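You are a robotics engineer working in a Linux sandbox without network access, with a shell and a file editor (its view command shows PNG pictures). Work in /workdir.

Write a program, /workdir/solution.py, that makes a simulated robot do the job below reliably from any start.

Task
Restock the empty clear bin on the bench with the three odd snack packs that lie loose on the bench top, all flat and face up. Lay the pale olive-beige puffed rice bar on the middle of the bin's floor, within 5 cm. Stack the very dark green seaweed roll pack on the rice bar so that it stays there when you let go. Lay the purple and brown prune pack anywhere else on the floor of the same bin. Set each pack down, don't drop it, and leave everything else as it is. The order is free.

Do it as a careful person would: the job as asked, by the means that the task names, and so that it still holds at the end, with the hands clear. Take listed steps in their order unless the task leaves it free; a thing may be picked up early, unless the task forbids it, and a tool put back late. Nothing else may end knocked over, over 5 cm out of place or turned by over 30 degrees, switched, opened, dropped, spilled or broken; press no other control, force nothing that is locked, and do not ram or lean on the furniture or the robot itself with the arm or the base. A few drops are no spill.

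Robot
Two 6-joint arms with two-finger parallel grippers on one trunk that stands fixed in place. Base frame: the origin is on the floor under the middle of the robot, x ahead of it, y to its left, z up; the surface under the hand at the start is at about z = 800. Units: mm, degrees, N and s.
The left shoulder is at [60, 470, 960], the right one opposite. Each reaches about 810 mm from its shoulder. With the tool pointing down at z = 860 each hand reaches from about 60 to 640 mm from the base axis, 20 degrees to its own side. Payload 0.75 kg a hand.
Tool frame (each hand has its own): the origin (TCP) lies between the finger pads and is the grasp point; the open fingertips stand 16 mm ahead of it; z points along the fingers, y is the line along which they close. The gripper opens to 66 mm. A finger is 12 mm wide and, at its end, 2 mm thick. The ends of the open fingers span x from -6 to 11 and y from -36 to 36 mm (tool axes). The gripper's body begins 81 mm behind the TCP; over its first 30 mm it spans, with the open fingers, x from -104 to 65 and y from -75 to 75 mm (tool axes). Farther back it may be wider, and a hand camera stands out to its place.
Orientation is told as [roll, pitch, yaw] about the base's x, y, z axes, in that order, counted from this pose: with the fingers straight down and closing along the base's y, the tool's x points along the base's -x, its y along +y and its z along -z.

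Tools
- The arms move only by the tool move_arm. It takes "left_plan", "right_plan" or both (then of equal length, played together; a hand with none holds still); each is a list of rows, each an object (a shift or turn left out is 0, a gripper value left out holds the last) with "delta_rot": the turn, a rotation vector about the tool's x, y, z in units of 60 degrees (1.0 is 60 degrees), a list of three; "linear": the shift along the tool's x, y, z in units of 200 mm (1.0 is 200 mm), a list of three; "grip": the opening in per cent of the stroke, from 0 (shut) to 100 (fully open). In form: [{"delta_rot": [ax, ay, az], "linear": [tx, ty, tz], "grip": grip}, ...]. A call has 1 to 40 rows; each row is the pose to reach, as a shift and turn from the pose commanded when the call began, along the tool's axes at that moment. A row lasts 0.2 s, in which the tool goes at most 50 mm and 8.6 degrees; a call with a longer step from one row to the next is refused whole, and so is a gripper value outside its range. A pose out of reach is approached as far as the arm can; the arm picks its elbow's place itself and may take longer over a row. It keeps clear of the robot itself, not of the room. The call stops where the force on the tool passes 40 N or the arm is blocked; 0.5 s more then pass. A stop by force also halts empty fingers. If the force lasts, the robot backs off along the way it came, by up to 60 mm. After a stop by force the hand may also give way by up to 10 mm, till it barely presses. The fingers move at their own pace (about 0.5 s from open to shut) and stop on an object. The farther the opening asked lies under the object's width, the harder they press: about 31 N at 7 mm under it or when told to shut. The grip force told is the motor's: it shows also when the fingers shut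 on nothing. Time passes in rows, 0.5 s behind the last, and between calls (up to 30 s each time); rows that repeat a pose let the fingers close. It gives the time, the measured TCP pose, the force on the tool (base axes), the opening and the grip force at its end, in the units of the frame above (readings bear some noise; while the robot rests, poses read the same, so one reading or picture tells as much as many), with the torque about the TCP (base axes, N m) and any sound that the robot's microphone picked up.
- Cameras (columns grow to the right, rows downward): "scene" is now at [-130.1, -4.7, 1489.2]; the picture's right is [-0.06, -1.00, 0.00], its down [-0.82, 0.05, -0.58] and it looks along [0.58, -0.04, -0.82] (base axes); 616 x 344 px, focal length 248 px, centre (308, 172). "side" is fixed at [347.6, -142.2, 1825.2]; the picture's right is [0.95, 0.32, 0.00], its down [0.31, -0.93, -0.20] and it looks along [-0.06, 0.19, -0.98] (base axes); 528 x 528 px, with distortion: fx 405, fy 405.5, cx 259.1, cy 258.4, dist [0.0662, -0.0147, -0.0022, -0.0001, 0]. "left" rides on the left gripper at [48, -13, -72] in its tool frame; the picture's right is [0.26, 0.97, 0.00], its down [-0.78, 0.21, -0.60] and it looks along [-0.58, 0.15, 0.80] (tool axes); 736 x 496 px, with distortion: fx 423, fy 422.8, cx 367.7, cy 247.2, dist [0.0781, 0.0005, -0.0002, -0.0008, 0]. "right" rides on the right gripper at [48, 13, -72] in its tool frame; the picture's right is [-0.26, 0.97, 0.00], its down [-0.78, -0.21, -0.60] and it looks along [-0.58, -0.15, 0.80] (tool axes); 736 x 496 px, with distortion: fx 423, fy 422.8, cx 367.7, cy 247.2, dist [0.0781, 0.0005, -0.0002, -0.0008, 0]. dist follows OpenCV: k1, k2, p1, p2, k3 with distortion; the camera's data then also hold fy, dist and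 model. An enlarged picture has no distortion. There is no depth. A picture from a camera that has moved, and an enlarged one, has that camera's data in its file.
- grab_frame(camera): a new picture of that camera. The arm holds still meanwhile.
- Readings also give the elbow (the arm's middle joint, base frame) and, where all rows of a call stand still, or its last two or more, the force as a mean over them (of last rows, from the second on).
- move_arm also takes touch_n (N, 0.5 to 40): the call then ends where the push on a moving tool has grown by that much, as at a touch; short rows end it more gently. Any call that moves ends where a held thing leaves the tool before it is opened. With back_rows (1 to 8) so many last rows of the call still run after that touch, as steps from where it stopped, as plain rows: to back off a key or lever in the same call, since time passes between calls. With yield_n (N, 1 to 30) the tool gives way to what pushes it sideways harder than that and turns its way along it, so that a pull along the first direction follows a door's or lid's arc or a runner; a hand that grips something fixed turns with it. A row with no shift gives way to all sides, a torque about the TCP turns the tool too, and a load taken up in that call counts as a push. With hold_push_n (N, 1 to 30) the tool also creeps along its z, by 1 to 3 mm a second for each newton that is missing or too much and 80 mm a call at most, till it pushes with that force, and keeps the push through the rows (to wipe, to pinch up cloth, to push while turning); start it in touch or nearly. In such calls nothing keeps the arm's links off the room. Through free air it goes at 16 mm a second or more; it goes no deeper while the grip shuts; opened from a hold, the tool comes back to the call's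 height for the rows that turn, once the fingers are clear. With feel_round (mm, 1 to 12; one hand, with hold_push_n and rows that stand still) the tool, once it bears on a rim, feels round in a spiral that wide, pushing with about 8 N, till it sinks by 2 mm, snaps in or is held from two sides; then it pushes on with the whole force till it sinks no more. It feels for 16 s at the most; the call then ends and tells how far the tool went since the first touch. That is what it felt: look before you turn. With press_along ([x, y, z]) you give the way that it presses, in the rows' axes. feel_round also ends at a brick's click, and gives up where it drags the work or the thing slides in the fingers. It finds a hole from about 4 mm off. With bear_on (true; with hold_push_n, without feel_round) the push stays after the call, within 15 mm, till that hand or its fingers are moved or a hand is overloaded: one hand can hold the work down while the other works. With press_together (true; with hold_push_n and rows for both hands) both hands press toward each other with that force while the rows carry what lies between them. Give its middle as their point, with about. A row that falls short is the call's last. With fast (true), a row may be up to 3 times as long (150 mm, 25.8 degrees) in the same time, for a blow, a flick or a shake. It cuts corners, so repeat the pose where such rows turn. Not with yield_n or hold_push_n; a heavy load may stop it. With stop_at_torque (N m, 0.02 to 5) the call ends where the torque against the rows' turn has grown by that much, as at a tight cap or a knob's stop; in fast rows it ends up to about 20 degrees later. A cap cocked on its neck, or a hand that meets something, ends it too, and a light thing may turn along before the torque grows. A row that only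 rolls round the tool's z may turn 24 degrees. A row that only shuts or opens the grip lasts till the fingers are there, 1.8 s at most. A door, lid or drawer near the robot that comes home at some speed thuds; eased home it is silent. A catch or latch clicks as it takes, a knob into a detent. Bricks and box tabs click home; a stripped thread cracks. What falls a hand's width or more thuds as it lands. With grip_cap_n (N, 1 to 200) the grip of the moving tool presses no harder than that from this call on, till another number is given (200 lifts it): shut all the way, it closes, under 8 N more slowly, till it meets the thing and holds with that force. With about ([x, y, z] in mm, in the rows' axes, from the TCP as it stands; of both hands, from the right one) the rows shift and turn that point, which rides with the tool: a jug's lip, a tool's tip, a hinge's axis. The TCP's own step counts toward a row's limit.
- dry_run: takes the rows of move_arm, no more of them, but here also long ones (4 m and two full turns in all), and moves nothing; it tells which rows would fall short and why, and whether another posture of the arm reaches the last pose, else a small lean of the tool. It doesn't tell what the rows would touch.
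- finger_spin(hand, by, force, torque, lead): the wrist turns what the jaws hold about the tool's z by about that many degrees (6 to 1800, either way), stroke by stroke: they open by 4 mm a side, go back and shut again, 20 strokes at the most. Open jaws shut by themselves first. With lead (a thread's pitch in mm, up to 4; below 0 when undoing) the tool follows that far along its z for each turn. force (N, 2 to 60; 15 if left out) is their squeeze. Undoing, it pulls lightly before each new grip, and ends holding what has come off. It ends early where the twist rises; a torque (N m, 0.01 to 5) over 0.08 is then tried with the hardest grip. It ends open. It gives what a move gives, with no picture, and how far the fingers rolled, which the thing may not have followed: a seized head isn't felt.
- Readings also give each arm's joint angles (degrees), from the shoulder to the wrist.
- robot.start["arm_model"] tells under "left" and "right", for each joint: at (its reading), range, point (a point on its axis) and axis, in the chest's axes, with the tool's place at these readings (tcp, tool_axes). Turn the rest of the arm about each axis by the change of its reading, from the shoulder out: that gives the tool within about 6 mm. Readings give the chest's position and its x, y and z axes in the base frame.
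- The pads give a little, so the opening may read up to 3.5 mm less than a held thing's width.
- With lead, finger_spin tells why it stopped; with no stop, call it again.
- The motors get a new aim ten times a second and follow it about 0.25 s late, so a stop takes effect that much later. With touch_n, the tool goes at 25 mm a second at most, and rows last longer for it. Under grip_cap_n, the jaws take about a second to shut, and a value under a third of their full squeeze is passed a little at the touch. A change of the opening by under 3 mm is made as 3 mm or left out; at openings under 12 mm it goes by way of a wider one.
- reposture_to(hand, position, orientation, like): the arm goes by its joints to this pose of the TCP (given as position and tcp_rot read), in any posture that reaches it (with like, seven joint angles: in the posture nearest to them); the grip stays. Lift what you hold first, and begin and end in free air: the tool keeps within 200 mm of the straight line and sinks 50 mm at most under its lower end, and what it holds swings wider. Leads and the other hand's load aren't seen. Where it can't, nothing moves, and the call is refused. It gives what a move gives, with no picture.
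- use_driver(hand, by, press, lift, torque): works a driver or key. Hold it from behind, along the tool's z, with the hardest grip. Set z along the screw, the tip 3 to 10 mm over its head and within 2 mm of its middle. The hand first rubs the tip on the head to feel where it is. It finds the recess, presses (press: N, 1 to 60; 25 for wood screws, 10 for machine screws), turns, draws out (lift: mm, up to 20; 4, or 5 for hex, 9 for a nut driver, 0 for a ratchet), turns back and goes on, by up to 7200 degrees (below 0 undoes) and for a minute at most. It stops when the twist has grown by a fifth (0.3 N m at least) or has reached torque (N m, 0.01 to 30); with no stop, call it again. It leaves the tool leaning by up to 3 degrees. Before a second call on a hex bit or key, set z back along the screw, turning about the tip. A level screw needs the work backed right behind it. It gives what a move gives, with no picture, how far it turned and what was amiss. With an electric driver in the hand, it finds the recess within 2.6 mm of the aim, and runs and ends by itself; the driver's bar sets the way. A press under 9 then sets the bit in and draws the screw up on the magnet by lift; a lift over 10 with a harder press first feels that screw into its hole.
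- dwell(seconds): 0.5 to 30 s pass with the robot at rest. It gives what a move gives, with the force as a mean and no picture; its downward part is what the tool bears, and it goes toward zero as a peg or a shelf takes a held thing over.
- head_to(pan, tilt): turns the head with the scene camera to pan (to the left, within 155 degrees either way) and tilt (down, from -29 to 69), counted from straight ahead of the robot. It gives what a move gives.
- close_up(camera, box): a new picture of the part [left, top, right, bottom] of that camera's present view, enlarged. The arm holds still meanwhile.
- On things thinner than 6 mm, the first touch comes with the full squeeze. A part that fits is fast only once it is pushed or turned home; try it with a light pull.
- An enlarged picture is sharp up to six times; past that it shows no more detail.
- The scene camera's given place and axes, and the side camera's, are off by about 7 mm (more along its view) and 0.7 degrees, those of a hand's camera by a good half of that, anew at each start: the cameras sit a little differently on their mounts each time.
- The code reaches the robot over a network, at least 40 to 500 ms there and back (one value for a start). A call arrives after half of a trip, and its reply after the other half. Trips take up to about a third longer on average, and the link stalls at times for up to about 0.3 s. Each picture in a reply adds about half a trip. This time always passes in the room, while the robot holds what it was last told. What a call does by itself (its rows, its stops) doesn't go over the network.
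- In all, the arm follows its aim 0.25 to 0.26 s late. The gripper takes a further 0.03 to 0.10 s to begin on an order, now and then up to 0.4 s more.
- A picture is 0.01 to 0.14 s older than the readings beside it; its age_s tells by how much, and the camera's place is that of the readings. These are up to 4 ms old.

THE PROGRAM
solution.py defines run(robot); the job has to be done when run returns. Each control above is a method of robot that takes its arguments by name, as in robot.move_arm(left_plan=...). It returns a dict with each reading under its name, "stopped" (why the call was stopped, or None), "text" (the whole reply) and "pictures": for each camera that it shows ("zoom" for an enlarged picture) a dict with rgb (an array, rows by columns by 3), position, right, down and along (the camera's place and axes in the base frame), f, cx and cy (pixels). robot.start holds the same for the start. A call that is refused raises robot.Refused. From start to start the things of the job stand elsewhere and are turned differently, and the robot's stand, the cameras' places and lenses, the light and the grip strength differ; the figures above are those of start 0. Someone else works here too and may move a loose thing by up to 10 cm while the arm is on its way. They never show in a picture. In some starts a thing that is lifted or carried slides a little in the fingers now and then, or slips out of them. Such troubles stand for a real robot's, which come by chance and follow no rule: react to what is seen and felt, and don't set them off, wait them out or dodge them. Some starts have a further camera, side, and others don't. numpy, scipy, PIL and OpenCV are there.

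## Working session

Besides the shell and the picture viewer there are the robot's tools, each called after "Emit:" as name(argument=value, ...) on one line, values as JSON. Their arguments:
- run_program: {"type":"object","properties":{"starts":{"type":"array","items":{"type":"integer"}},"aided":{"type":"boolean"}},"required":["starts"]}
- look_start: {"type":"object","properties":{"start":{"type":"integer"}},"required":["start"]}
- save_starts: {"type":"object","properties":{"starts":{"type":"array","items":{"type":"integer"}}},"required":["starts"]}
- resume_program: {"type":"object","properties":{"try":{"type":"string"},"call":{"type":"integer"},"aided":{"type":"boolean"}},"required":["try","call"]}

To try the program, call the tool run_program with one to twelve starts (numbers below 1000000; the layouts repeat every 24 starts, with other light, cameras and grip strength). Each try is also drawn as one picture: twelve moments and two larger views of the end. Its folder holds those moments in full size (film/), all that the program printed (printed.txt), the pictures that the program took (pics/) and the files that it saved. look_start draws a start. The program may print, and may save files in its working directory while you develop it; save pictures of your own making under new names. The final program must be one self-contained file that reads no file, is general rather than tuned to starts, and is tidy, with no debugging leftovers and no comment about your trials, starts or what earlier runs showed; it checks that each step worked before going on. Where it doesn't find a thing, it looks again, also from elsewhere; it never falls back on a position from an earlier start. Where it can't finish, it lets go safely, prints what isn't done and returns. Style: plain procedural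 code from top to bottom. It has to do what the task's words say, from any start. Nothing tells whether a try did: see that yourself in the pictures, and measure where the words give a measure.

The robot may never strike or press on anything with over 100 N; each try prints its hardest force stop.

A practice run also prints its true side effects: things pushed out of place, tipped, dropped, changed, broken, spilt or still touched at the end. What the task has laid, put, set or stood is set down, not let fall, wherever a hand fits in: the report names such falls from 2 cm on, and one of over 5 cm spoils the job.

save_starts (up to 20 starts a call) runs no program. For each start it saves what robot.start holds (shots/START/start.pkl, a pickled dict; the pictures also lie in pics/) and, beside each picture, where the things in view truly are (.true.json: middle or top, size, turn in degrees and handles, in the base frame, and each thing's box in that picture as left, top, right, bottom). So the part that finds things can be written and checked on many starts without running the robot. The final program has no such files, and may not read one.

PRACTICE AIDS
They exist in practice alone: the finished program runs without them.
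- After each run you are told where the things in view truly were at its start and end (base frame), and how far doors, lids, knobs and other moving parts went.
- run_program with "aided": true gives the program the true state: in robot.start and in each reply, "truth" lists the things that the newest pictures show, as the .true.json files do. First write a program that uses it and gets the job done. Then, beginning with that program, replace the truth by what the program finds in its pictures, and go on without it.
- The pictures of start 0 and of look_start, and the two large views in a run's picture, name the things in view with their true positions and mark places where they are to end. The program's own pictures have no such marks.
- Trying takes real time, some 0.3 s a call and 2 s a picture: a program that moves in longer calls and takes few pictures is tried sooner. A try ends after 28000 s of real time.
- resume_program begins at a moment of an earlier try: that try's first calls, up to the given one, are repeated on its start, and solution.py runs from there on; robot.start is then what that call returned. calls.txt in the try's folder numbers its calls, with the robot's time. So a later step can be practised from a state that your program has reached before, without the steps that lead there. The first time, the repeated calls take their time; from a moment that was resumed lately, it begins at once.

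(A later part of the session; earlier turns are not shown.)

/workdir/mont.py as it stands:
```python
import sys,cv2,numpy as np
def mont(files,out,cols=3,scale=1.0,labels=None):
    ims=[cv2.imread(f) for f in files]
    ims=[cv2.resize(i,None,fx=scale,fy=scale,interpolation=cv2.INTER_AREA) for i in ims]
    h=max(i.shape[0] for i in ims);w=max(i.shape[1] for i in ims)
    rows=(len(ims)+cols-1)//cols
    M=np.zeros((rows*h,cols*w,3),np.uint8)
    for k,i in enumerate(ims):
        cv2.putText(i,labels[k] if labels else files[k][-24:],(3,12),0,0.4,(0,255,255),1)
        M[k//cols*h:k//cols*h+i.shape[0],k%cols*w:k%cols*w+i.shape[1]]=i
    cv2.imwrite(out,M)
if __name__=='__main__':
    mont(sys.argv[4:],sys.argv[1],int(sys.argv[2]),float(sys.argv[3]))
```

View /workdir/my/a.png

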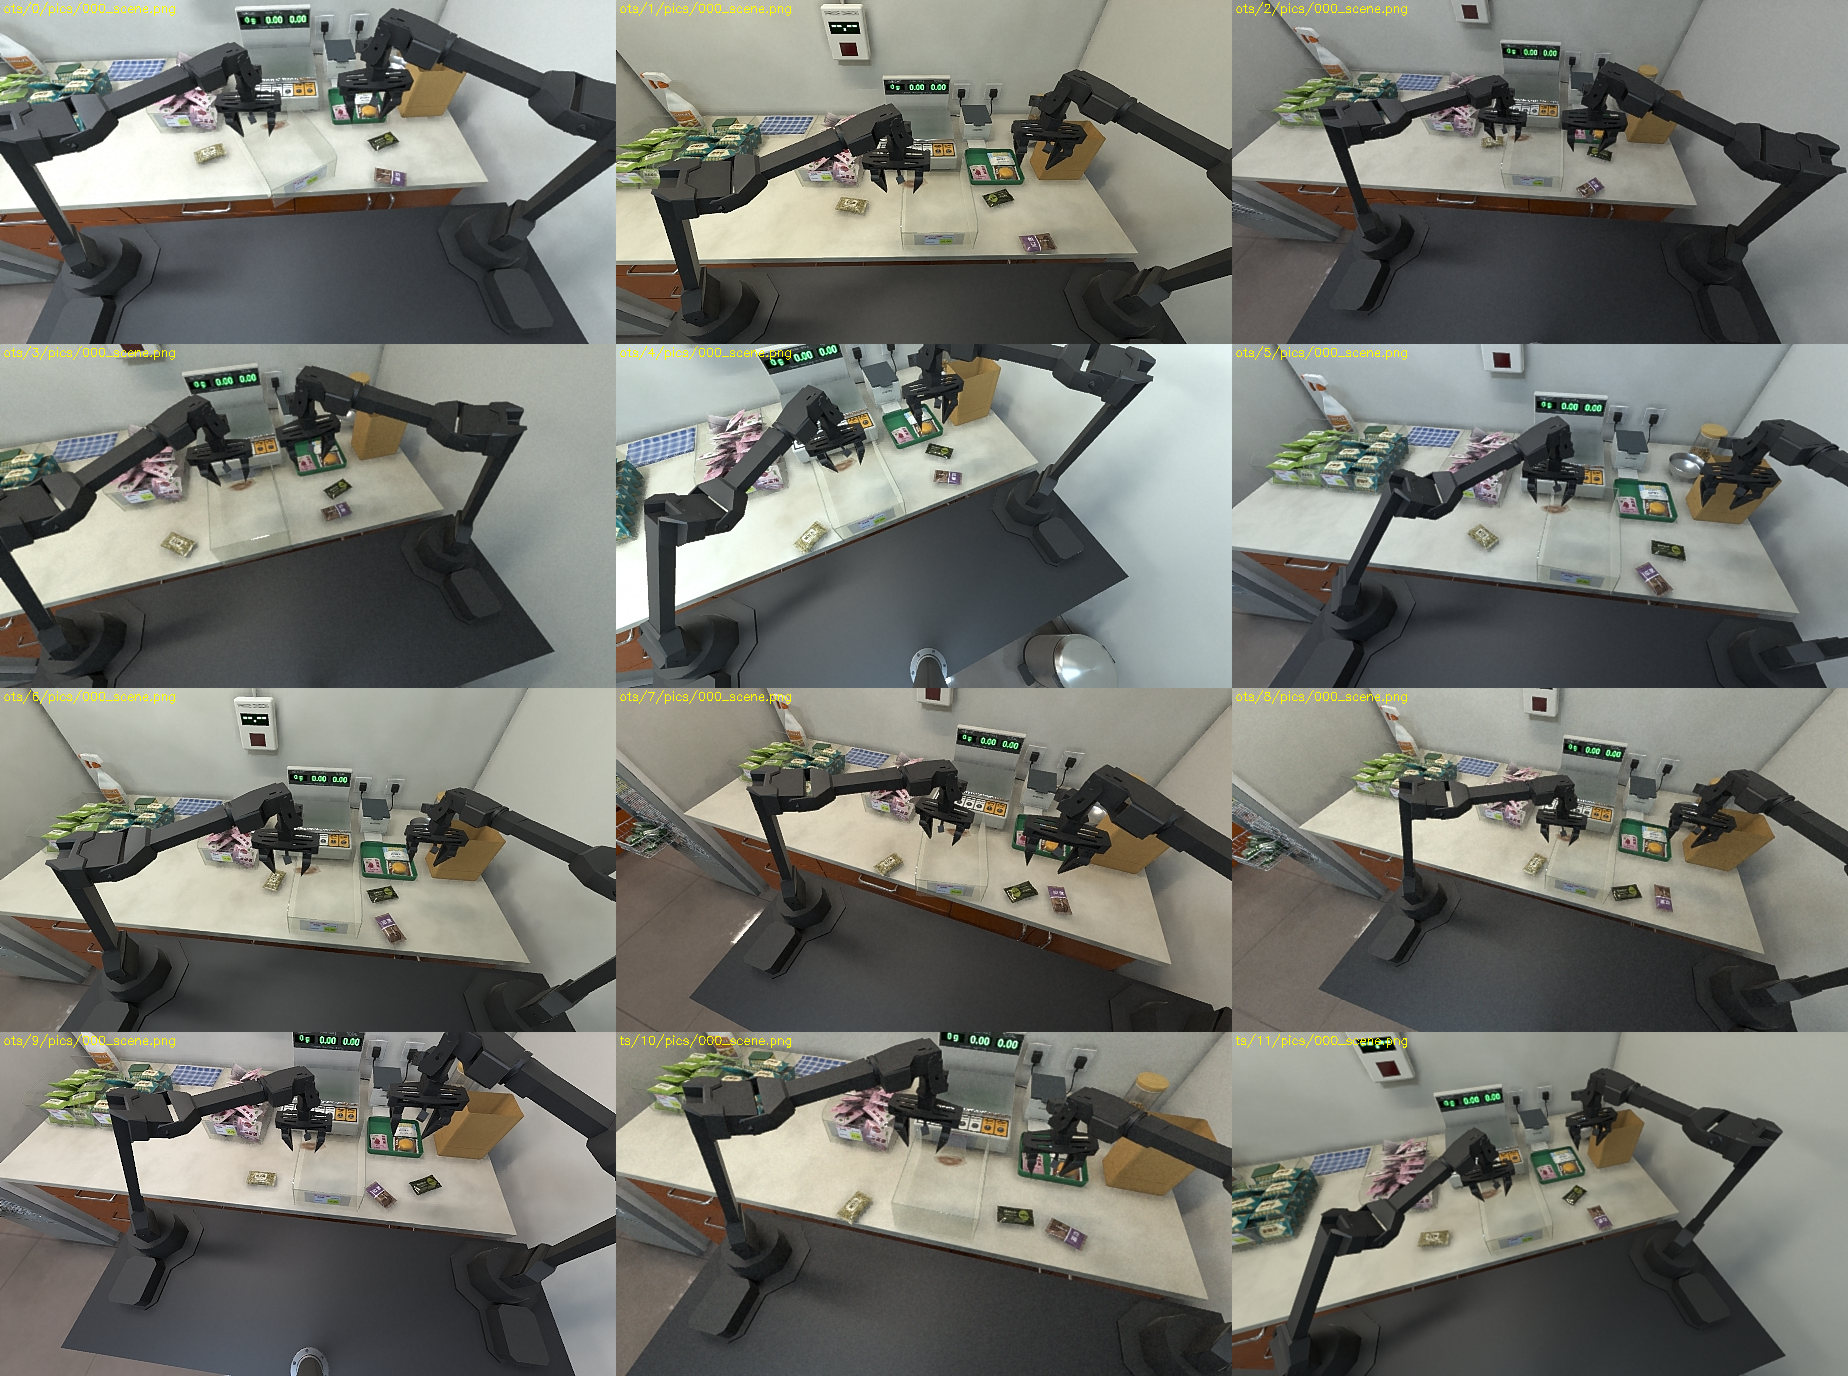

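View /workdir/my/b.png

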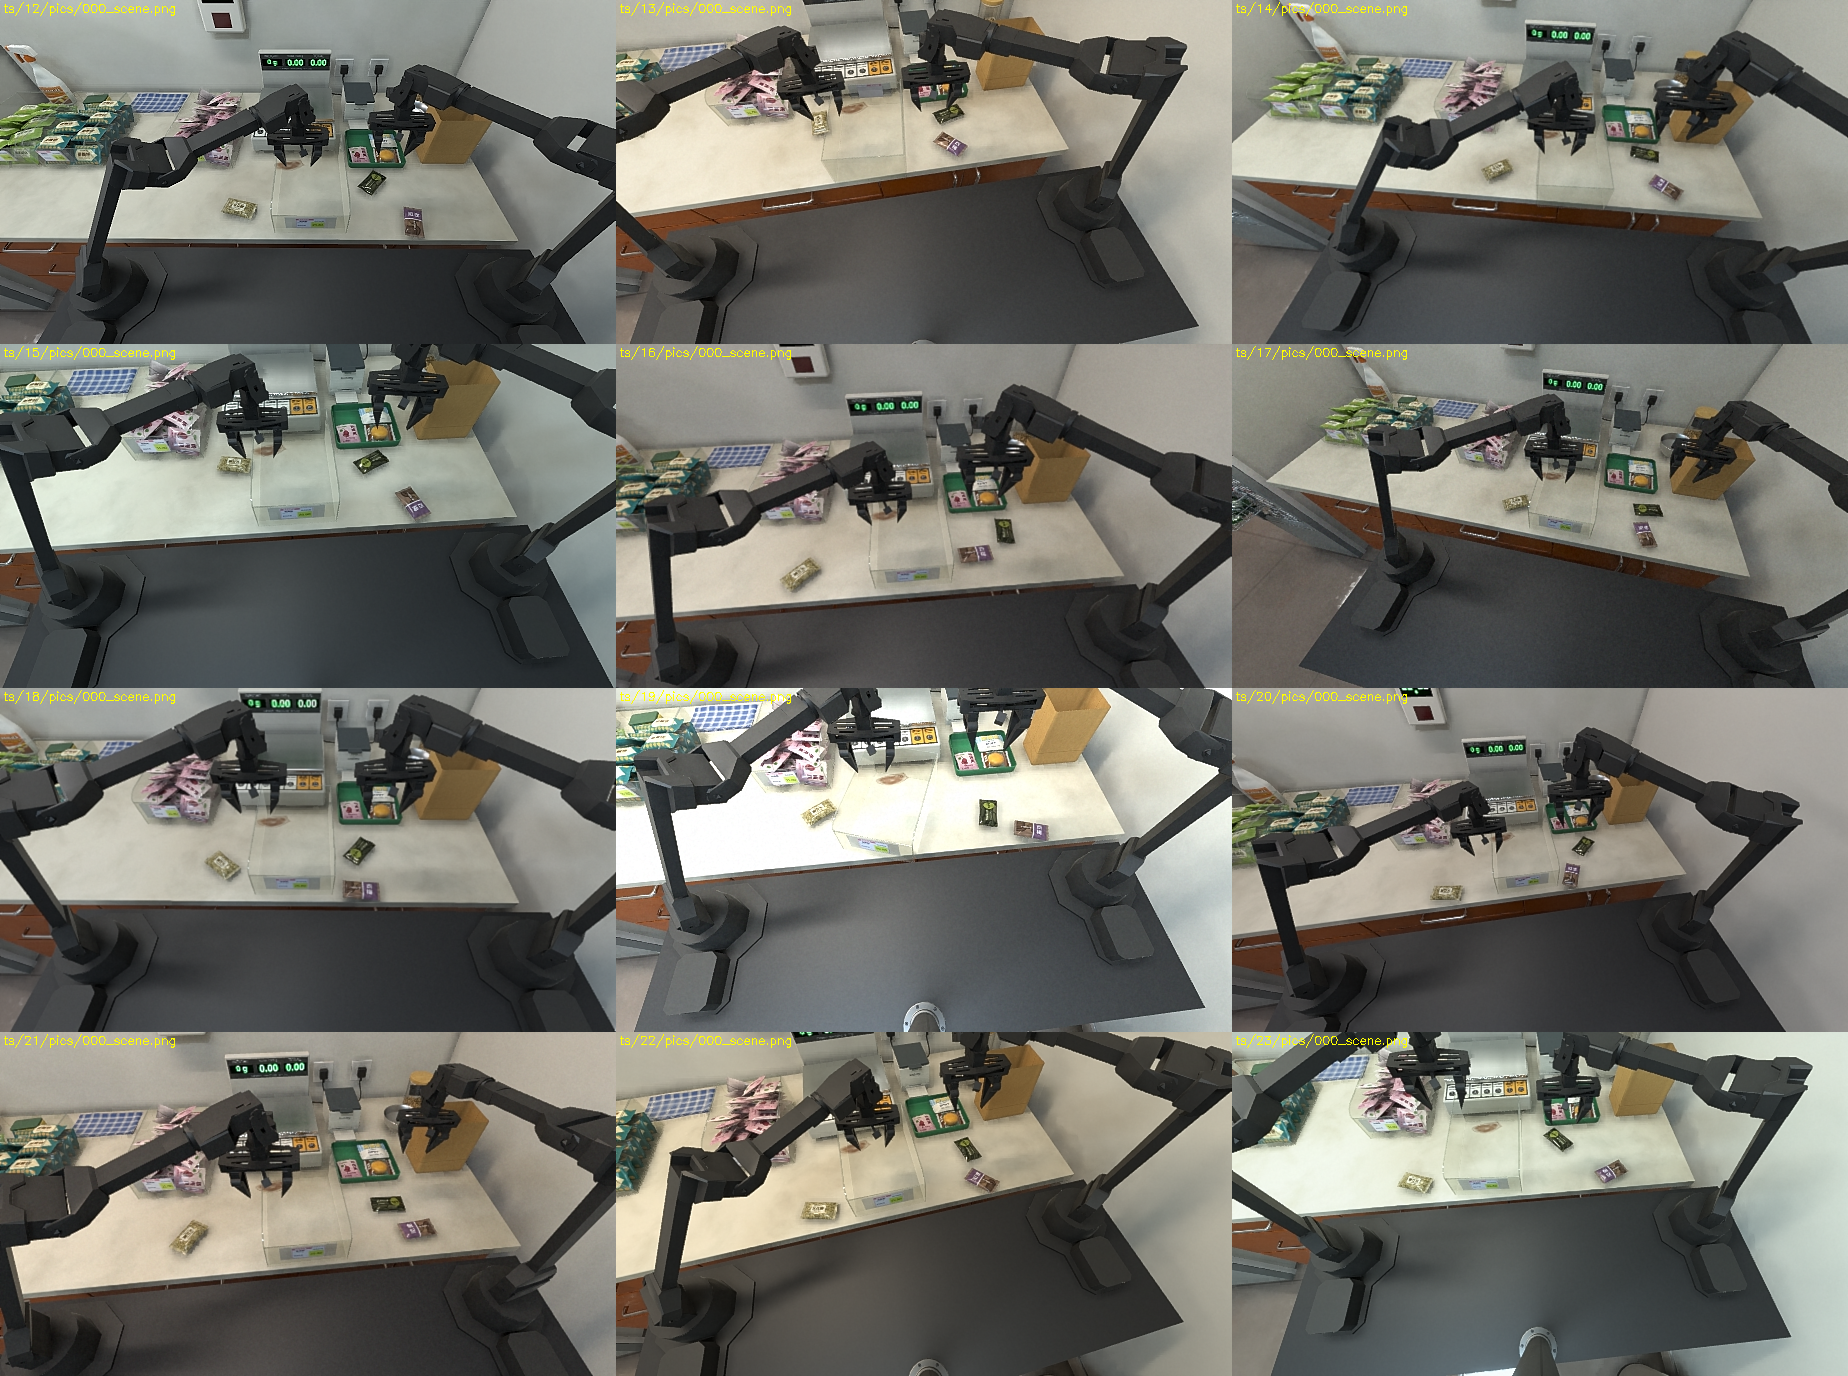

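```bash
cd /workdir; cat > solution.py <<'E'
import numpy as np, cv2, pickle
from scipy.spatial.transform import Rotation as Rot
R0=np.diag([-1.,1,-1])
def rot(rpy): return Rot.from_euler('xyz',rpy,degrees=True).as_matrix()@R0
def rows_to(p,R,p1,R1,grip=None,n=None):
    d=R.T@(np.array(p1)-p); w=Rot.from_matrix(R.T@R1).as_rotvec(degrees=True)
    n=n or max(1,int(np.ceil(max(np.linalg.norm(d)/35,np.linalg.norm(w)/8))))
    return [dict(linear=list(d*k/n/200),delta_rot=list(w*k/n/60)) for k in range(1,n+1)]
def run(robot):
    s=robot.start
    def go(h,p,rpy):
        nonlocal s
        s=robot.move_arm(**{h+'_plan':rows_to(np.array(s[h+'_position']),rot(s[h+'_tcp_rot']),p,rot(rpy))})
        print(h,p,rpy,'->',s[h+'_position'],s[h+'_tcp_rot'],s[h+'_ft_force'],s['stopped'],list(s['pictures']))
    go('left',[300,120,1080],[0,0,0])
    print(s['text'])
    go('left',[330,480,1080],[0,0,0])
    go('right',[300,-480,1120],[0,0,0])
    s=robot.head_to(pan=0,tilt=54)
    print(s['text'], list(s['pictures']))
    z=robot.close_up(camera='scene',box=[248,110,368,230])
    print(z['text'],{k:(v if k!='rgb' else v.shape) for k,v in z['pictures']['zoom'].items()})
    z=robot.close_up(camera='scene',box=[158,90,458,240])
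    print(z['text'],{k:(v if k!='rgb' else v.shape) for k,v in z['pictures']['zoom'].items()})
    go('left',[350,60,1050],[0,0,0])
    z=robot.close_up(camera='scene',box=[238,50,348,160])
    go('left',[350,60,1050],[0,0,90])
    z=robot.close_up(camera='scene',box=[238,50,348,160])
    go('left',[350,60,1050],[0,0,-80])
    z=robot.close_up(camera='scene',box=[238,50,348,160])
    go('left',[330,400,1080],[0,0,0])
    go('right',[300,-250,1080],[0,0,0])
    go('right',[400,-250,950],[0,0,0])
    go('right',[350,-200,1050],[0,0,80])
    print(s['text'])
E
```

```text
(no output)
```

Emit:
run_program(starts=[0], aided=true)

```text
start 0: the program ran to its end; ended at 28 s after 16 calls; force stops 0; side effects: none; picture: runs/003_start0/film.png
truly, at the start (base frame, mm): puffed rice bar middle [439.0, 302.0, 814.0], turned -67.0 degrees; egg yolk cake bin top [412.0, 51.0, 804.0], turned -63.0 degrees; seaweed roll pack middle [457.0, -312.0, 811.0], turned -68.0 degrees; prune pack middle [301.0, -298.0, 811.0], turned -107.0 degrees; egg yolk cake bin middle [411.0, 50.0, 862.0], turned -63.0 degrees; egg cake key middle [671.0, 107.0, 880.0], slid to -0.0 (shut 0.0, open 2.0); bayberry key middle [671.0, 65.0, 880.0], slid to -0.0 (shut 0.0, open 2.0); ginger key middle [671.0, 149.0, 880.0], slid to -0.0 (shut 0.0, open 2.0); cracker key middle [671.0, 23.0, 880.0], slid to -0.0 (shut 0.0, open 2.0); wafer key middle [671.0, 191.0, 880.0], slid to -0.0 (shut 0.0, open 2.0); tare key middle [671.0, -19.0, 880.0], slid to -0.0 (shut 0.0, open 2.0); bayberry sachet middle [590.0, 338.0, 849.0], turned 173.0 degrees; print key middle [671.0, -61.0, 880.0], slid to -0.0 (shut 0.0, open 2.0); bayberry sachet middle [603.0, 333.0, 825.0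], turned -91.0 degrees; bayberry sachet middle [615.0, -187.0, 812.0], turned -86.0 degrees; egg cake pack middle [606.0, -288.0, 819.0], turned -93.0 degrees
truly, at the end (base frame, mm): puffed rice bar middle [439.0, 302.0, 814.0], turned -67.0 degrees; egg yolk cake bin top [412.0, 51.0, 804.0], turned -63.0 degrees; seaweed roll pack middle [457.0, -312.0, 811.0], turned -68.0 degrees; prune pack middle [301.0, -298.0, 811.0], turned -107.0 degrees; egg yolk cake bin middle [411.0, 50.0, 862.0], turned -63.0 degrees; bayberry sachet middle [615.0, -187.0, 812.0], turned -86.0 degrees; egg cake pack middle [606.0, -288.0, 819.0], turned -93.0 degrees; bayberry sachet middle [617.0, 449.0, 880.0], turned 61.0 degrees; bayberry sachet middle [590.0, 338.0, 849.0], turned 173.0 degrees; bayberry sachet middle [639.0, 466.0, 897.0], turned -92.0 degrees; bayberry sachet middle [613.0, 434.0, 846.0], turned -149.0 degrees; returns tray middle [650.0, -245.0, 815.0], turned -90.0 degrees; print key middle [671.0, -61.0, 880.0], slid to -0.0 (shut 0.0, open 2.0); bayberry sachet middle [652.0, 345.0, 888.0], turned 150.0 degrees; bayberry sachet middle [603.0, 333.0, 825.0], turned -91.0 degrees; bayberry sachet middle [674.0, 450.0, 905.0], turned -74.0 degrees
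truly, parts that move: egg cake key slides from 0 (shut) to 2 (open) mm: -0 at the start, -0 to -0 on the way, -0 at the end; bayberry key slides from 0 (shut) to 2 (open) mm: -0 at the start, -0 to -0 on the way, -0 at the end; ginger key slides from 0 (shut) to 2 (open) mm: -0 at the start, -0 to -0 on the way, -0 at the end; cracker key slides from 0 (shut) to 2 (open) mm: -0 at the start, -0 to -0 on the way, -0 at the end; wafer key slides from 0 (shut) to 2 (open) mm: -0 at the start, -0 to -0 on the way, -0 at the end; tare key slides from 0 (shut) to 2 (open) mm: -0 at the start, -0 to -0 on the way, -0 at the end; print key slides from 0 (shut) to 2 (open) mm: -0 at the start, -0 to -0 on the way, -0 at the end
, -0.3]
right_ft_force: [9.7, 0.9, 2.4]
right_ft_torque: [-0.11, -0.37, -0.08]
right_grip_width: 66.1
right_finger_force: 0.0
right_joint angles: [-3.6, -20.9, 0.0, 100.7, 0.7, 100.8, -3.2]
right_elbow: [9.0, -467.0, 1262.0]
chest position: [0.1, 0.0, 960.0]
chest axes: [[1.0, 0.0, 0.0], [0.0, 1.0, 0.0], [0.0, 0.0, 1.0]]
head pan, tilt: [-0.1, 54.0] []
2.87 times; it has an f, cx and cy of its own {'position': array([-1.2900e+02, -1.0000e-01,  1.4903e+03]), 'right': array([-0.0013, -1.    ,  0.    ]), 'down': array([-0.8086,  0.001 , -0.5883]), 'along': array([ 5.883e-01, -8.000e-04, -8.086e-01]), 'f': 712.4, 'cx': 308.0, 'cy': 177.7, 'age_s': 0.028, 'rgb': (344, 616, 3)}
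2.05 times; it has an f, cx and cy of its own {'position': array([-1.2900e+02, -1.0000e-01,  1.4903e+03]), 'right': array([-0.0013, -1.    ,  0.    ]), 'down': array([-0.8086,  0.001 , -0.5883]), 'along': array([ 5.883e-01, -7.000e-04, -8.086e-01]), 'f': 510.3, 'cx': 308.0, 'cy': 186.4, 'age_s': 0.038, 'rgb': (344, 616, 3)}
left [350, 60, 1050] [0, 0, 0] -> [348.8, 58.8, 1050.1] [0.6, -0.3, 0.2] [-13.1, 19.8, -10.7] None []
left [350, 60, 1050] [0, 0, 90] -> [350.4, 56.0, 1049.2] [-0.2, -0.1, 89.3] [-1.7, 0.0, 1.6] None []
left [350, 60, 1050] [0, 0, -80] -> [350.9, 58.9, 1039.7] [-0.6, 0.9, -79.1] [15.1, -22.4, 10.1] None []
left [330, 400, 1080] [0, 0, 0] -> [334.0, 400.7, 1081.1] [-1.2, -0.1, -0.8] [12.9, -3.3, 5.8] None []
right [300, -250, 1080] [0, 0, 0] -> [296.6, -253.0, 1082.7] [-0.7, -0.5, 0.4] [-8.4, -8.8, -6.4] None []
right [400, -250, 950] [0, 0, 0] -> [399.4, -246.2, 950.1] [-0.2, -0.1, 0.2] [-13.0, -7.6, -1.1] None []
right [350, -200, 1050] [0, 0, 80] -> [355.2, -199.4, 1033.8] [1.2, 1.3, 79.3] [1.5, 0.0, -8.5] None []
t: 27.8
left_position: [333.1, 402.2, 1080.7]
left_tcp_rot: [-1.2, 0.1, -0.5]
left_ft_force: [9.7, -3.2, 2.0]
left_ft_torque: [-0.07, -0.23, 0.0]
left_grip_width: 66.1
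left_finger_force: 0.0
left_joint angles: [13.1, -14.7, 0.0, 101.9, 1.2, 92.8, 12.6]
left_elbow: [42.1, 474.0, 1265.0]
right_position: [355.2, -199.4, 1033.8]
right_tcp_rot: [1.2, 1.3, 79.3]
right_ft_force: [1.5, 0.0, -8.5]
right_ft_torque: [0.23, -0.35, -0.01]
right_grip_width: 66.1
right_finger_force: 0.1
right_joint angles: [42.4, 9.2, 0.0, 83.2, 0.2, 89.3, -36.9]
right_elbow: [139.1, -398.1, 1247.1]
right joints allow a turn about the tool's z of: [210.0, -130.0]
chest position: [0.1, 0.0, 960.0]
chest axes: [[1.0, 0.0, 0.0], [0.0, 1.0, 0.0], [0.0, 0.0, 1.0]]
head pan, tilt: [-0.1, 54.0]
```

```bash
cd /workdir; ls -R runs/003_start0; cat runs/003_start0/calls.txt; head -40 runs/003_start0/printed.txt
```

```text
runs/003_start0:
calls.txt
film
film.png
pics
printed.txt
solution.py

runs/003_start0/film:
00_0s.png
01_0s.png
02_6s.png
03_6s.png
04_14s.png
05_14s.png
06_19s.png
07_19s.png
08_25s.png
09_25s.png
10_28s.png
11_28s.png

runs/003_start0/pics:
000_left.json
000_left.png
000_right.json
000_right.png
000_scene.json
000_scene.png
000_side.json
000_side.png
006_zoom.json
006_zoom.png
007_zoom.json
007_zoom.png
009_zoom.json
009_zoom.png
012_zoom.json
012_zoom.png
015_zoom.json
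015_zoom.png
1 1.2 s move_arm
2 4.0 s move_arm
3 6.3 s move_arm
4 7.4 s head_to
5 7.5 s close_up
6 7.6 s close_up
7 10.8 s move_arm
8 10.9 s close_up
9 13.9 s move_arm
10 14.0 s close_up
11 19.0 s move_arm
12 19.0 s close_up
13 21.6 s move_arm
14 23.6 s move_arm
15 25.2 s move_arm
16 27.8 s move_arm
left [300, 120, 1080] [0, 0, 0] -> [302.8, 118.9, 1067.1] [1.3, 0.8, 0.0] [0.0, 2.2, -7.7] None []
t: 1.2
left_position: [302.8, 118.9, 1067.1]
left_tcp_rot: [1.3, 0.8, 0.0]
left_ft_force: [0.0, 2.2, -7.7]
left_ft_torque: [-0.26, -0.13, -0.02]
left_grip_width: 66.1
left_finger_force: 0.0
left_joint angles: [55.4, 14.7, 0.0, 69.2, 0.0, 97.6, 55.3]
left_elbow: [136.0, 359.9, 1234.9]
right_position: [308.2, -173.5, 1081.1]
right_tcp_rot: [-0.4, 0.4, 0.1]
right_ft_force: [-2.5, -1.0, -2.9]
right_ft_torque: [0.01, -0.14, -0.01]
right_grip_width: 66.1
right_finger_force: 0.0
right_joint angles: [50.0, 5.9, 0.0, 78.7, 0.1, 96.0, 49.9]
right_elbow: [118.0, -401.0, 1252.0]
left joints allow a turn about the tool's z of: [230.0, -120.0]
chest position: [0.1, 0.0, 960.0]
chest axes: [[1.0, 0.0, 0.0], [0.0, 1.0, 0.0], [0.0, 0.0, 1.0]]
head pan, tilt: [-3.5, 54.8]
left [330, 480, 1080] [0, 0, 0] -> [328.0, 483.8, 1081.8] [-2.0, -0.4, -0.2] [3.3, -0.8, -1.8] None []
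right [300, -480, 1120] [0, 0, 0] -> [302.0, -481.4, 1114.6] [0.7, 0.5, -0.2] [10.6, -0.2, 3.1] None []
t: 7.4
left_position: [327.7, 485.9, 1082.2]
left_tcp_rot: [-2.1, -0.5, 0.0]
left_ft_force: [2.1, -0.6, -2.0]
left_ft_torque: [0.11, -0.28, 0.06]
left_grip_width: 66.1
left_finger_force: 0.0
left_joint angles: [-5.0, -17.3, 0.0, 103.9, 2.2, 93.1, -5.0]
left_elbow: [28.0, 467.2, 1264.1]
right_position: [301.6, -482.8, 1115.0]
right_tcp_rot: [0.8, 0.5, -0.3]
right_ft_force: [9.7, 0.9, 2.4]
right_ft_torque: [-0.11, -0.37, -0.08]
right_grip_width: 66.1
right_finger_force: 0.0
right_joint angles: [-3.6, -20.9, 0.0, 100.7, 0.7, 100.8, -3.2]
```

View /workdir/runs/003_start0/film.png

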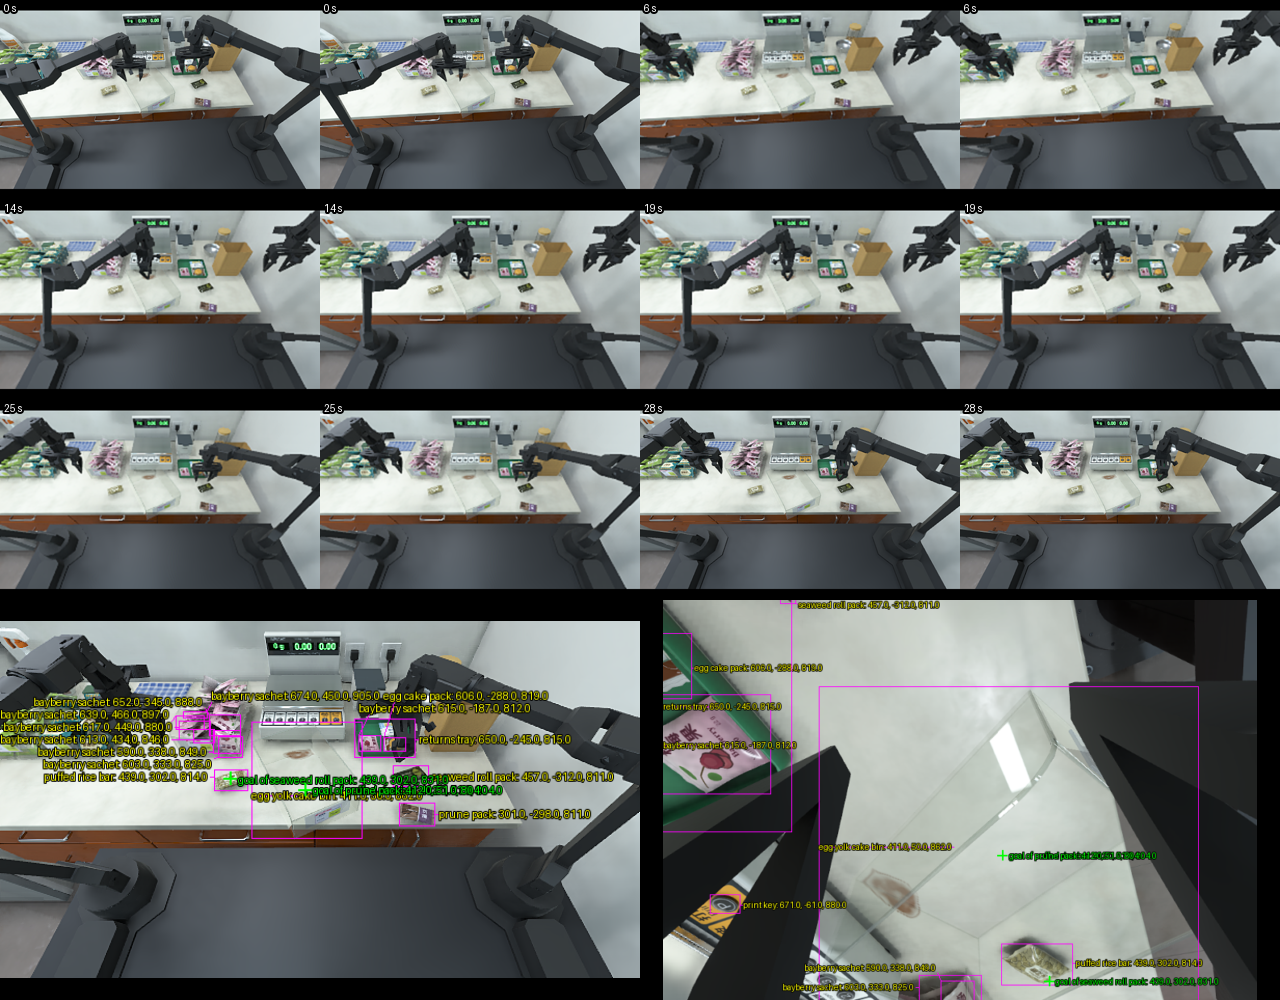

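```bash
cd /workdir; python3 mont.py my/a.png 2 1.5 runs/003_start0/pics/*zoom.png
```

```text
(no output)
```

View /workdir/my/a.png

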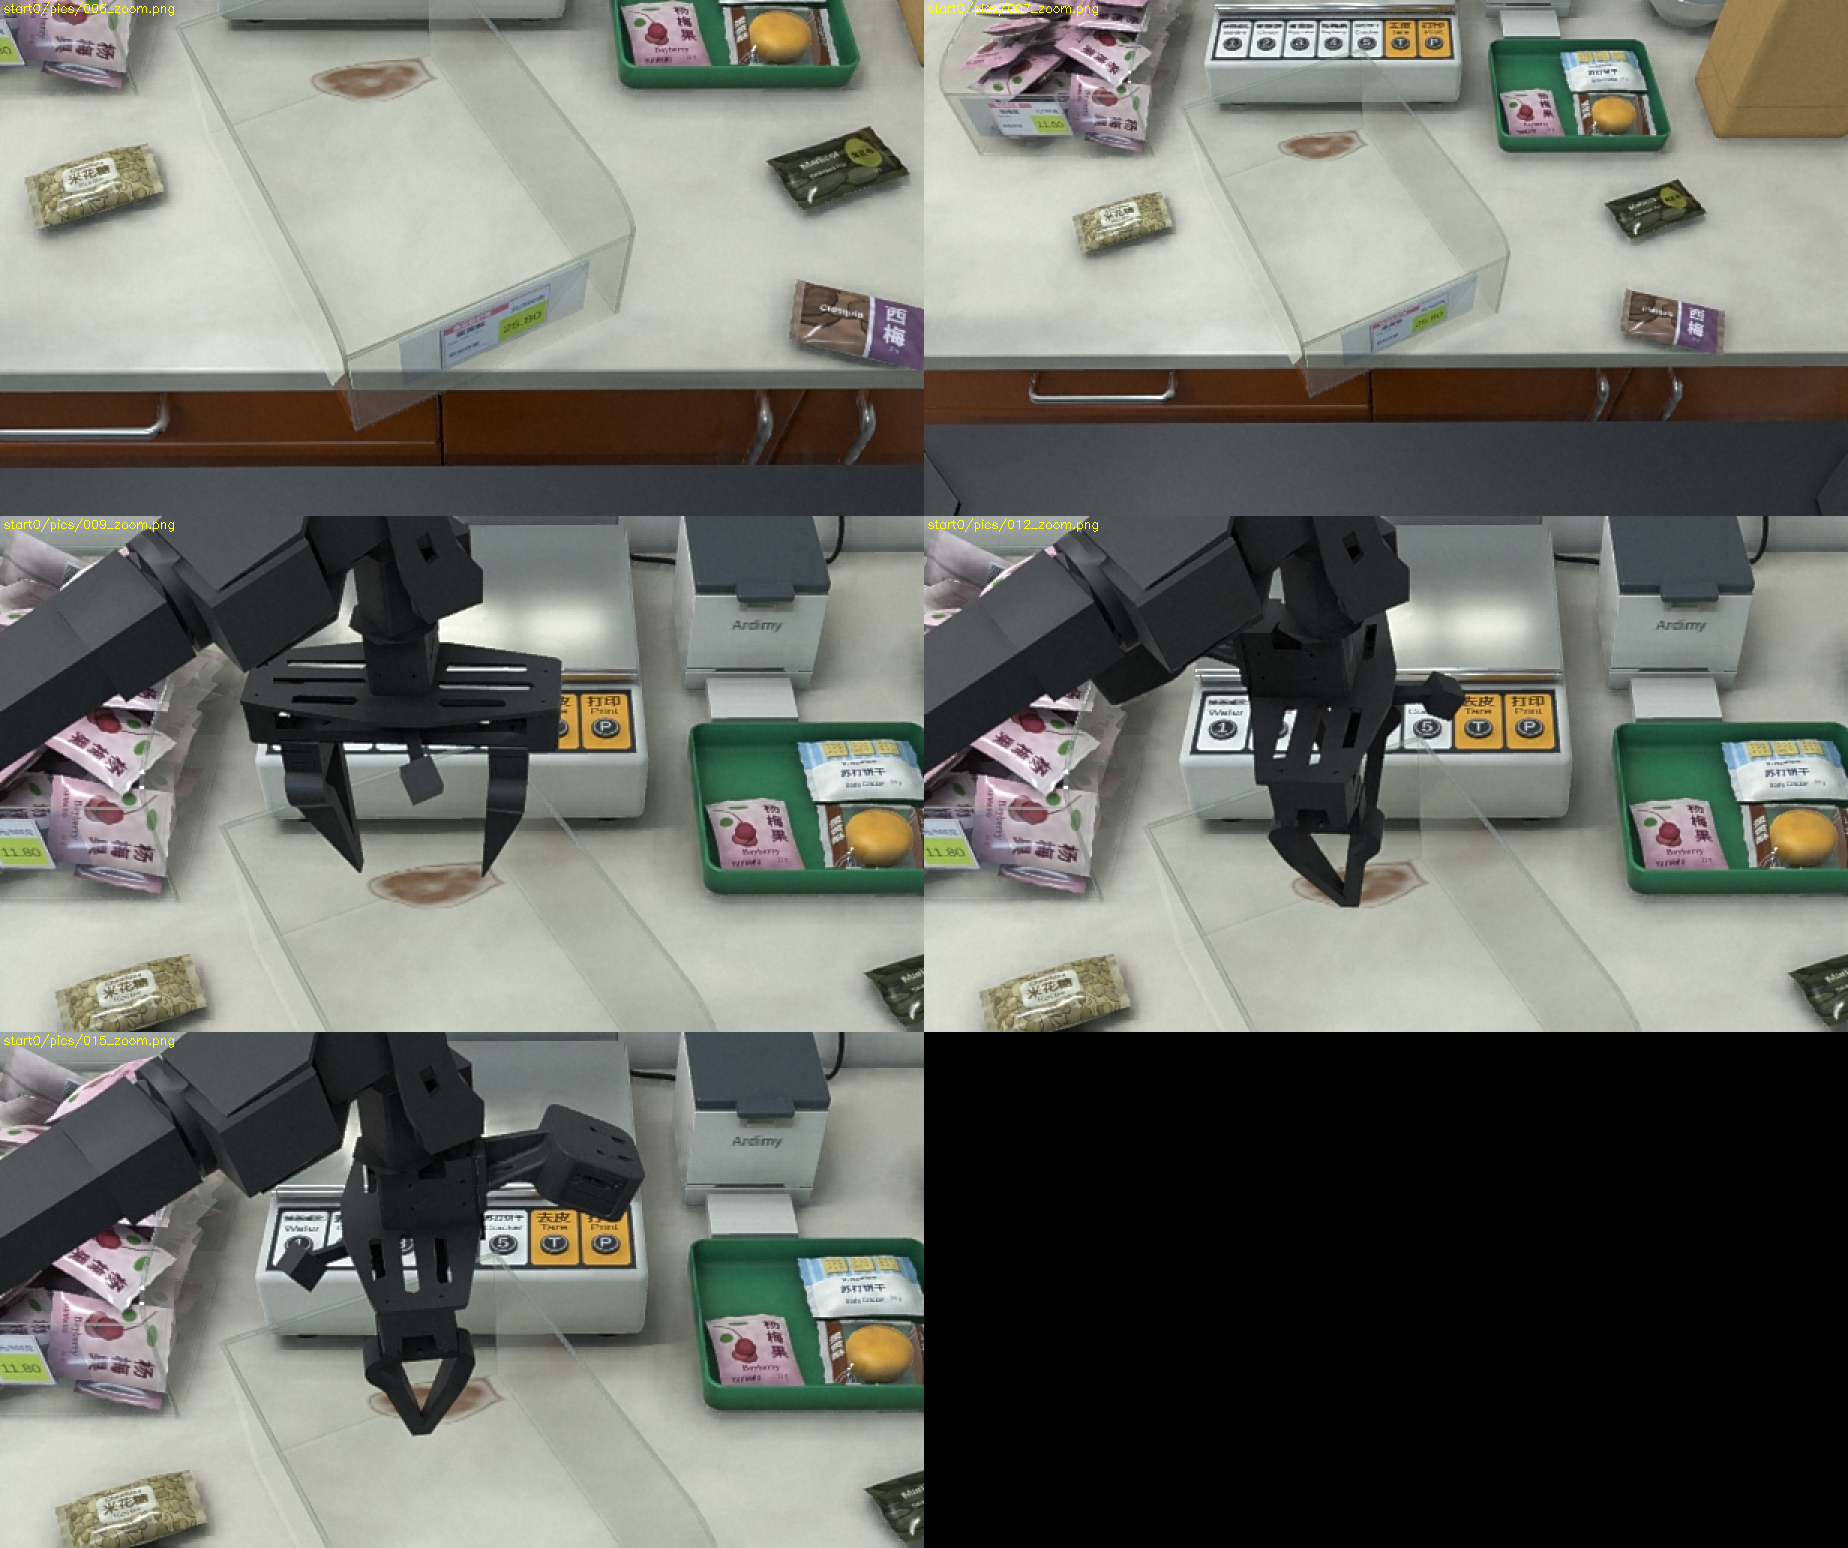

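```bash
cd /workdir; cat > solution.py <<'E'
import numpy as np, cv2, pickle
from scipy.spatial.transform import Rotation as Rot
R0=np.diag([-1.,1,-1])
def rot(rpy): return Rot.from_euler('xyz',rpy,degrees=True).as_matrix()@R0
def rows_to(p,R,p1,R1,grip=None,n=None):
    d=R.T@(np.array(p1)-p); w=Rot.from_matrix(R.T@R1).as_rotvec(degrees=True)
    n=n or max(1,int(np.ceil(max(np.linalg.norm(d)/35,np.linalg.norm(w)/8))))
    return [dict(linear=list(d*k/n/200),delta_rot=list(w*k/n/60)) for k in range(1,n+1)]
def run(robot):
    s=robot.start
    cmd={h:(np.array(s[h+'_position']),rot(s[h+'_tcp_rot'])) for h in('left','right')}
    log=[];pics=[]
    def go(h,p,R,**kw):
        nonlocal s
        if np.ndim(R)==1: R=rot(R)
        p=np.array(p,float)
        s=robot.move_arm(**{h+'_plan':rows_to(*cmd[h],p,R,**kw)})
        cmd[h]=(p,R)
        log.append((h,p,R,{k:v for k,v in s.items() if k not in('pictures','truth')}))
        print(h,p,'->',np.round(s[h+'_position']-p,1),np.round(Rot.from_matrix(rot(s[h+'_tcp_rot'])@R.T).as_rotvec(degrees=True),1),s[h+'_ft_force'],s['stopped'])
    def keep(z,tag):
        pics.append((tag,z))
    def zoom_on(P,k):
        c=cam; d=np.array(P)-c['position']; u=c['cx']+c['f']*(d@c['right'])/(d@c['along']); v=c['cy']+c['f']*(d@c['down'])/(d@c['along'])
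        return robot.close_up(camera='scene',box=[u-308/k,v-172/k,u+308/k,v+172/k])
    go('left',[330,450,1080],[0,0,0])
    go('right',[300,-450,1120],[0,0,0])
    s=robot.head_to(pan=0,tilt=54)
    z=robot.grab_frame(camera='scene'); cam=z['pictures']['scene']; keep(z,'scene')
    for P,k in(([400,0,860],2.5),([270,0,840],4),([520,0,880],4)):
        keep(zoom_on(P,k),'bin')
    # gripper seen along its axes
    P=np.array([300,200,1030.])
    a=P+[0,0,70]-cam['position']; a/=np.linalg.norm(a)
    r=np.cross(a,[0,0,1]); r/=np.linalg.norm(r); d=np.cross(a,r)
    for X,Z in((-a,d),(r,d),(-r,d),(-r,(d+a)/2**.5),(r,[0,0,-1.])):
        X=np.array(X);Z=np.array(Z)
        R=np.column_stack([X,np.cross(Z,X),Z])
        Pt=P+[0,0,70]+70*Z
        go('left',Pt,R)
        keep(zoom_on(np.array(s['left_position'])-70*Z,2.2),'grip')
    go('left',[330,450,1080],[0,0,0])
    # friction
    go('right',[350,-250,1000],[0,0,0])
    for p in([350,-250,950],[350,-250,920],[350,-250,900],[353,-250,900],[356,-250,900],[359,-250,900],[356,-250,900],[353,-250,900],[350,-250,900],[347,-250,900],[344,-250,900],
        [344,-247,900],[344,-244,900],[344,-241,900],[344,-244,900],[344,-247,900],[344,-250,900],[344,-253,900],[344,-253,905],[344,-253,910],[344,-253,915],[344,-253,920],[344,-253,915],[344,-253,910],[344,-253,905],[344,-253,900],[344,-253,890]):
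        go('right',p,[0,0,0])
    for k in range(3):
        s=robot.dwell(seconds=2); print('dwell',s['right_position'],s['right_ft_force'])
    keep(robot.grab_frame(camera='right'),'hand')
    go('right',[330,-250,1000],[0,0,0])
    go('right',[330,-200,1000],[0,-15,75])
    keep(robot.grab_frame(camera='right'),'hand')
    go('right',[330,-250,930],[45,0,90])
    keep(robot.grab_frame(camera='right'),'hand')
    pickle.dump((log,pics,robot.start),open('log.pkl','wb'))
E
```

```text
(no output)
```

Emit:
run_program(starts=[6], aided=true)

```text
start 6: the program ran to its end; ended at 66 s after 55 calls; force stops 0; side effects: none; picture: runs/004_start6/film.png
truly, at the start (base frame, mm): puffed rice bar middle [450.0, 198.0, 814.0], turned -13.0 degrees; egg yolk cake bin top [400.0, 0.0, 804.0], turned -90.0 degrees; seaweed roll pack middle [424.0, -208.0, 811.0], turned -71.0 degrees; prune pack middle [287.0, -216.0, 811.0], turned 25.0 degrees; egg cake pack middle [556.0, -288.0, 819.0], turned -93.0 degrees; egg yolk cake bin middle [398.0, 0.0, 862.0], turned -90.0 degrees; bayberry sachet middle [565.0, -187.0, 812.0], turned -86.0 degrees; returns tray middle [600.0, -245.0, 815.0], turned -90.0 degrees; soda cracker pack middle [645.0, -290.0, 816.0], turned -88.0 degrees; paper bag middle [590.0, -500.0, 890.0]; print key middle [621.0, -61.0, 880.0], slid to -0.0 (shut 0.0, open 2.0); tare key middle [621.0, -19.0, 880.0], slid to -0.0 (shut 0.0, open 2.0); egg cake key middle [621.0, 107.0, 880.0], slid to -0.0 (shut 0.0, open 2.0); bayberry key middle [621.0, 65.0, 880.0], slid to -0.0 (shut 0.0, open 2.0); cracker key middle [621.0, 23.0, 880.0], slid to -0.0 (shut 0.0, open 2.0); ginger key middle [621.0, 149.0, 880.0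], slid to -0.0 (shut 0.0, open 2.0)
truly, at the end (base frame, mm): puffed rice bar middle [450.0, 198.0, 814.0], turned -13.0 degrees; egg yolk cake bin top [400.0, 0.0, 804.0], turned -90.0 degrees; seaweed roll pack middle [424.0, -208.0, 811.0], turned -71.0 degrees; prune pack middle [287.0, -216.0, 811.0], turned 25.0 degrees; egg cake pack middle [556.0, -288.0, 819.0], turned -93.0 degrees; bayberry sachet middle [565.0, -187.0, 812.0], turned -86.0 degrees; egg yolk cake bin middle [398.0, 0.0, 862.0], turned -90.0 degrees; returns tray middle [600.0, -245.0, 815.0], turned -90.0 degrees; bayberry sachet middle [540.0, 338.0, 849.0], turned 173.0 degrees; soda cracker pack middle [645.0, -290.0, 816.0], turned -88.0 degrees; print key middle [621.0, -61.0, 880.0], slid to -0.0 (shut 0.0, open 2.0); bayberry sachet middle [553.0, 333.0, 825.0], turned -91.0 degrees; wafer key middle [621.0, 191.0, 880.0], slid to -0.0 (shut 0.0, open 2.0); ginger key middle [621.0, 149.0, 880.0], slid to -0.0 (shut 0.0, open 2.0); bayberry sachet middle [602.0, 345.0, 888.0], turned 150.0 degrees; paper bag middle [590.0, -500.0, 890.0]
truly, parts that move: print key slides from 0 (shut) to 2 (open) mm: -0 at the start, -0 to -0 on the way, -0 at the end; tare key slides from 0 (shut) to 2 (open) mm: -0 at the start, -0 to -0 on the way, -0 at the end; egg cake key slides from 0 (shut) to 2 (open) mm: -0 at the start, -0 to -0 on the way, -0 at the end; bayberry key slides from 0 (shut) to 2 (open) mm: -0 at the start, -0 to -0 on the way, -0 at the end; cracker key slides from 0 (shut) to 2 (open) mm: -0 at the start, -0 to -0 on the way, -0 at the end; ginger key slides from 0 (shut) to 2 (open) mm: -0 at the start, -0 to -0 on the way, -0 at the end; wafer key slides from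 0 (shut) to 2 (open) mm: -0 at the start, -0 to -0 on the way, -0 at the end
 [2.6 1.5 8.9] [ 0.6 -0.8  0.1] [0.9, 2.2, 6.3] None
right [ 353. -250.  900.] -> [0.2 0.6 5.7] [ 0.4 -0.5  0.1] [-5.2, -1.9, 4.4] None
right [ 356. -250.  900.] -> [-2.1 -1.1  3.4] [ 0.1 -0.3  0.1] [-10.5, -6.5, 1.3] None
right [ 359. -250.  900.] -> [-1.5 -0.1  3. ] [ 0.2 -0.4  0.2] [-11.1, -6.8, -1.1] None
right [ 356. -250.  900.] -> [1.7 0.  3. ] [ 0.2 -0.4  0.2] [-0.7, -0.8, 1.4] None
right [ 353. -250.  900.] -> [1.8 0.  1. ] [ 0.1 -0.2  0.2] [6.9, 3.5, 3.3] None
right [ 350. -250.  900.] -> [ 1.6 -0.5 -1.1] [-0.2  0.2  0.1] [9.6, 5.8, 1.9] None
right [ 347. -250.  900.] -> [ 0.8 -0.4 -4.1] [-0.4  0.5  0.1] [11.5, 7.3, -0.5] None
right [ 344. -250.  900.] -> [ 0.3 -0.2 -6.5] [-0.6  0.7  0.1] [13.0, 9.9, -2.6] None
right [ 344. -247.  900.] -> [-1.2 -1.4 -6.8] [-0.6  0.7  0.2] [9.3, 6.0, -1.9] None
right [ 344. -244.  900.] -> [-2.1 -2.4 -6.2] [-0.6  0.6  0.2] [-2.7, -2.4, -7.8] None
right [ 344. -241.  900.] -> [-1.5 -2.1 -3.9] [-0.3  0.3  0.1] [-4.1, -5.9, -4.7] None
right [ 344. -244.  900.] -> [-1.4  1.1 -3.7] [-0.3  0.3  0.1] [-1.3, -0.3, -4.4] None
right [ 344. -247.  900.] -> [ 0.1  2.2 -3.7] [-0.3  0.3  0.1] [5.4, 6.3, -2.3] None
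right [ 344. -250.  900.] -> [ 0.9  2.8 -4.1] [-0.4  0.4  0.1] [10.0, 8.5, -2.4] None
right [ 344. -253.  900.] -> [ 0.5  3.  -5.6] [-0.6  0.6  0.1] [10.6, 10.3, -1.8] None
right [ 344. -253.  905.] -> [-0.4  2.1 -8.4] [-0.6  0.7  0.1] [6.1, 6.4, -6.5] None
right [ 344. -253.  910.] -> [ -1.3   0.2 -10.3] [-0.8  1.   0.1] [-0.1, 1.4, -9.8] None
right [ 344. -253.  915.] -> [ -1.7   0.2 -10. ] [-0.9  1.1  0.1] [-0.4, -0.2, -10.2] None
right [ 344. -253.  920.] -> [-1.9 -0.2 -9.8] [-0.9  1.1  0.1] [-0.9, 0.2, -11.0] None
right [ 344. -253.  915.] -> [ 0.3  0.2 -4.3] [-0.5  0.6  0.1] [7.6, 6.7, -0.9] None
right [ 344. -253.  910.] -> [ 1.4  0.8 -0.7] [-0.2  0.2  0.1] [7.3, 7.7, 1.5] None
right [ 344. -253.  905.] -> [2.9 1.8 3.3] [ 0.2 -0.4  0.1] [4.8, 3.4, 4.6] None
right [ 344. -253.  900.] -> [2.5 1.6 5.4] [ 0.4 -0.6  0. ] [2.6, 2.6, 6.0] None
right [ 344. -253.  890.] -> [1.7 0.6 6.9] [ 0.5 -0.8  0. ] [1.8, 1.0, 6.6] None
dwell [345.5, -252.4, 895.2] [-0.2, -1.5, 5.5]
dwell [345.2, -252.5, 894.7] [-0.8, -0.7, 4.8]
dwell [344.9, -252.5, 894.2] [-1.0, -1.7, 3.8]
right [ 330. -250. 1000.] -> [ -2.   -1.2 -11. ] [-0.8  1.   0.1] [1.6, 0.2, -8.4] None
right [ 330. -200. 1000.] -> [ 0.6  0.4 -5. ] [-0.9  0.4 -0.2] [3.3, 3.7, 0.3] None
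right [ 330. -250.  930.] -> [-1.3  0.8  3.6] [-0.  -0.9 -0.1] [-14.8, -8.1, -0.7] None
```

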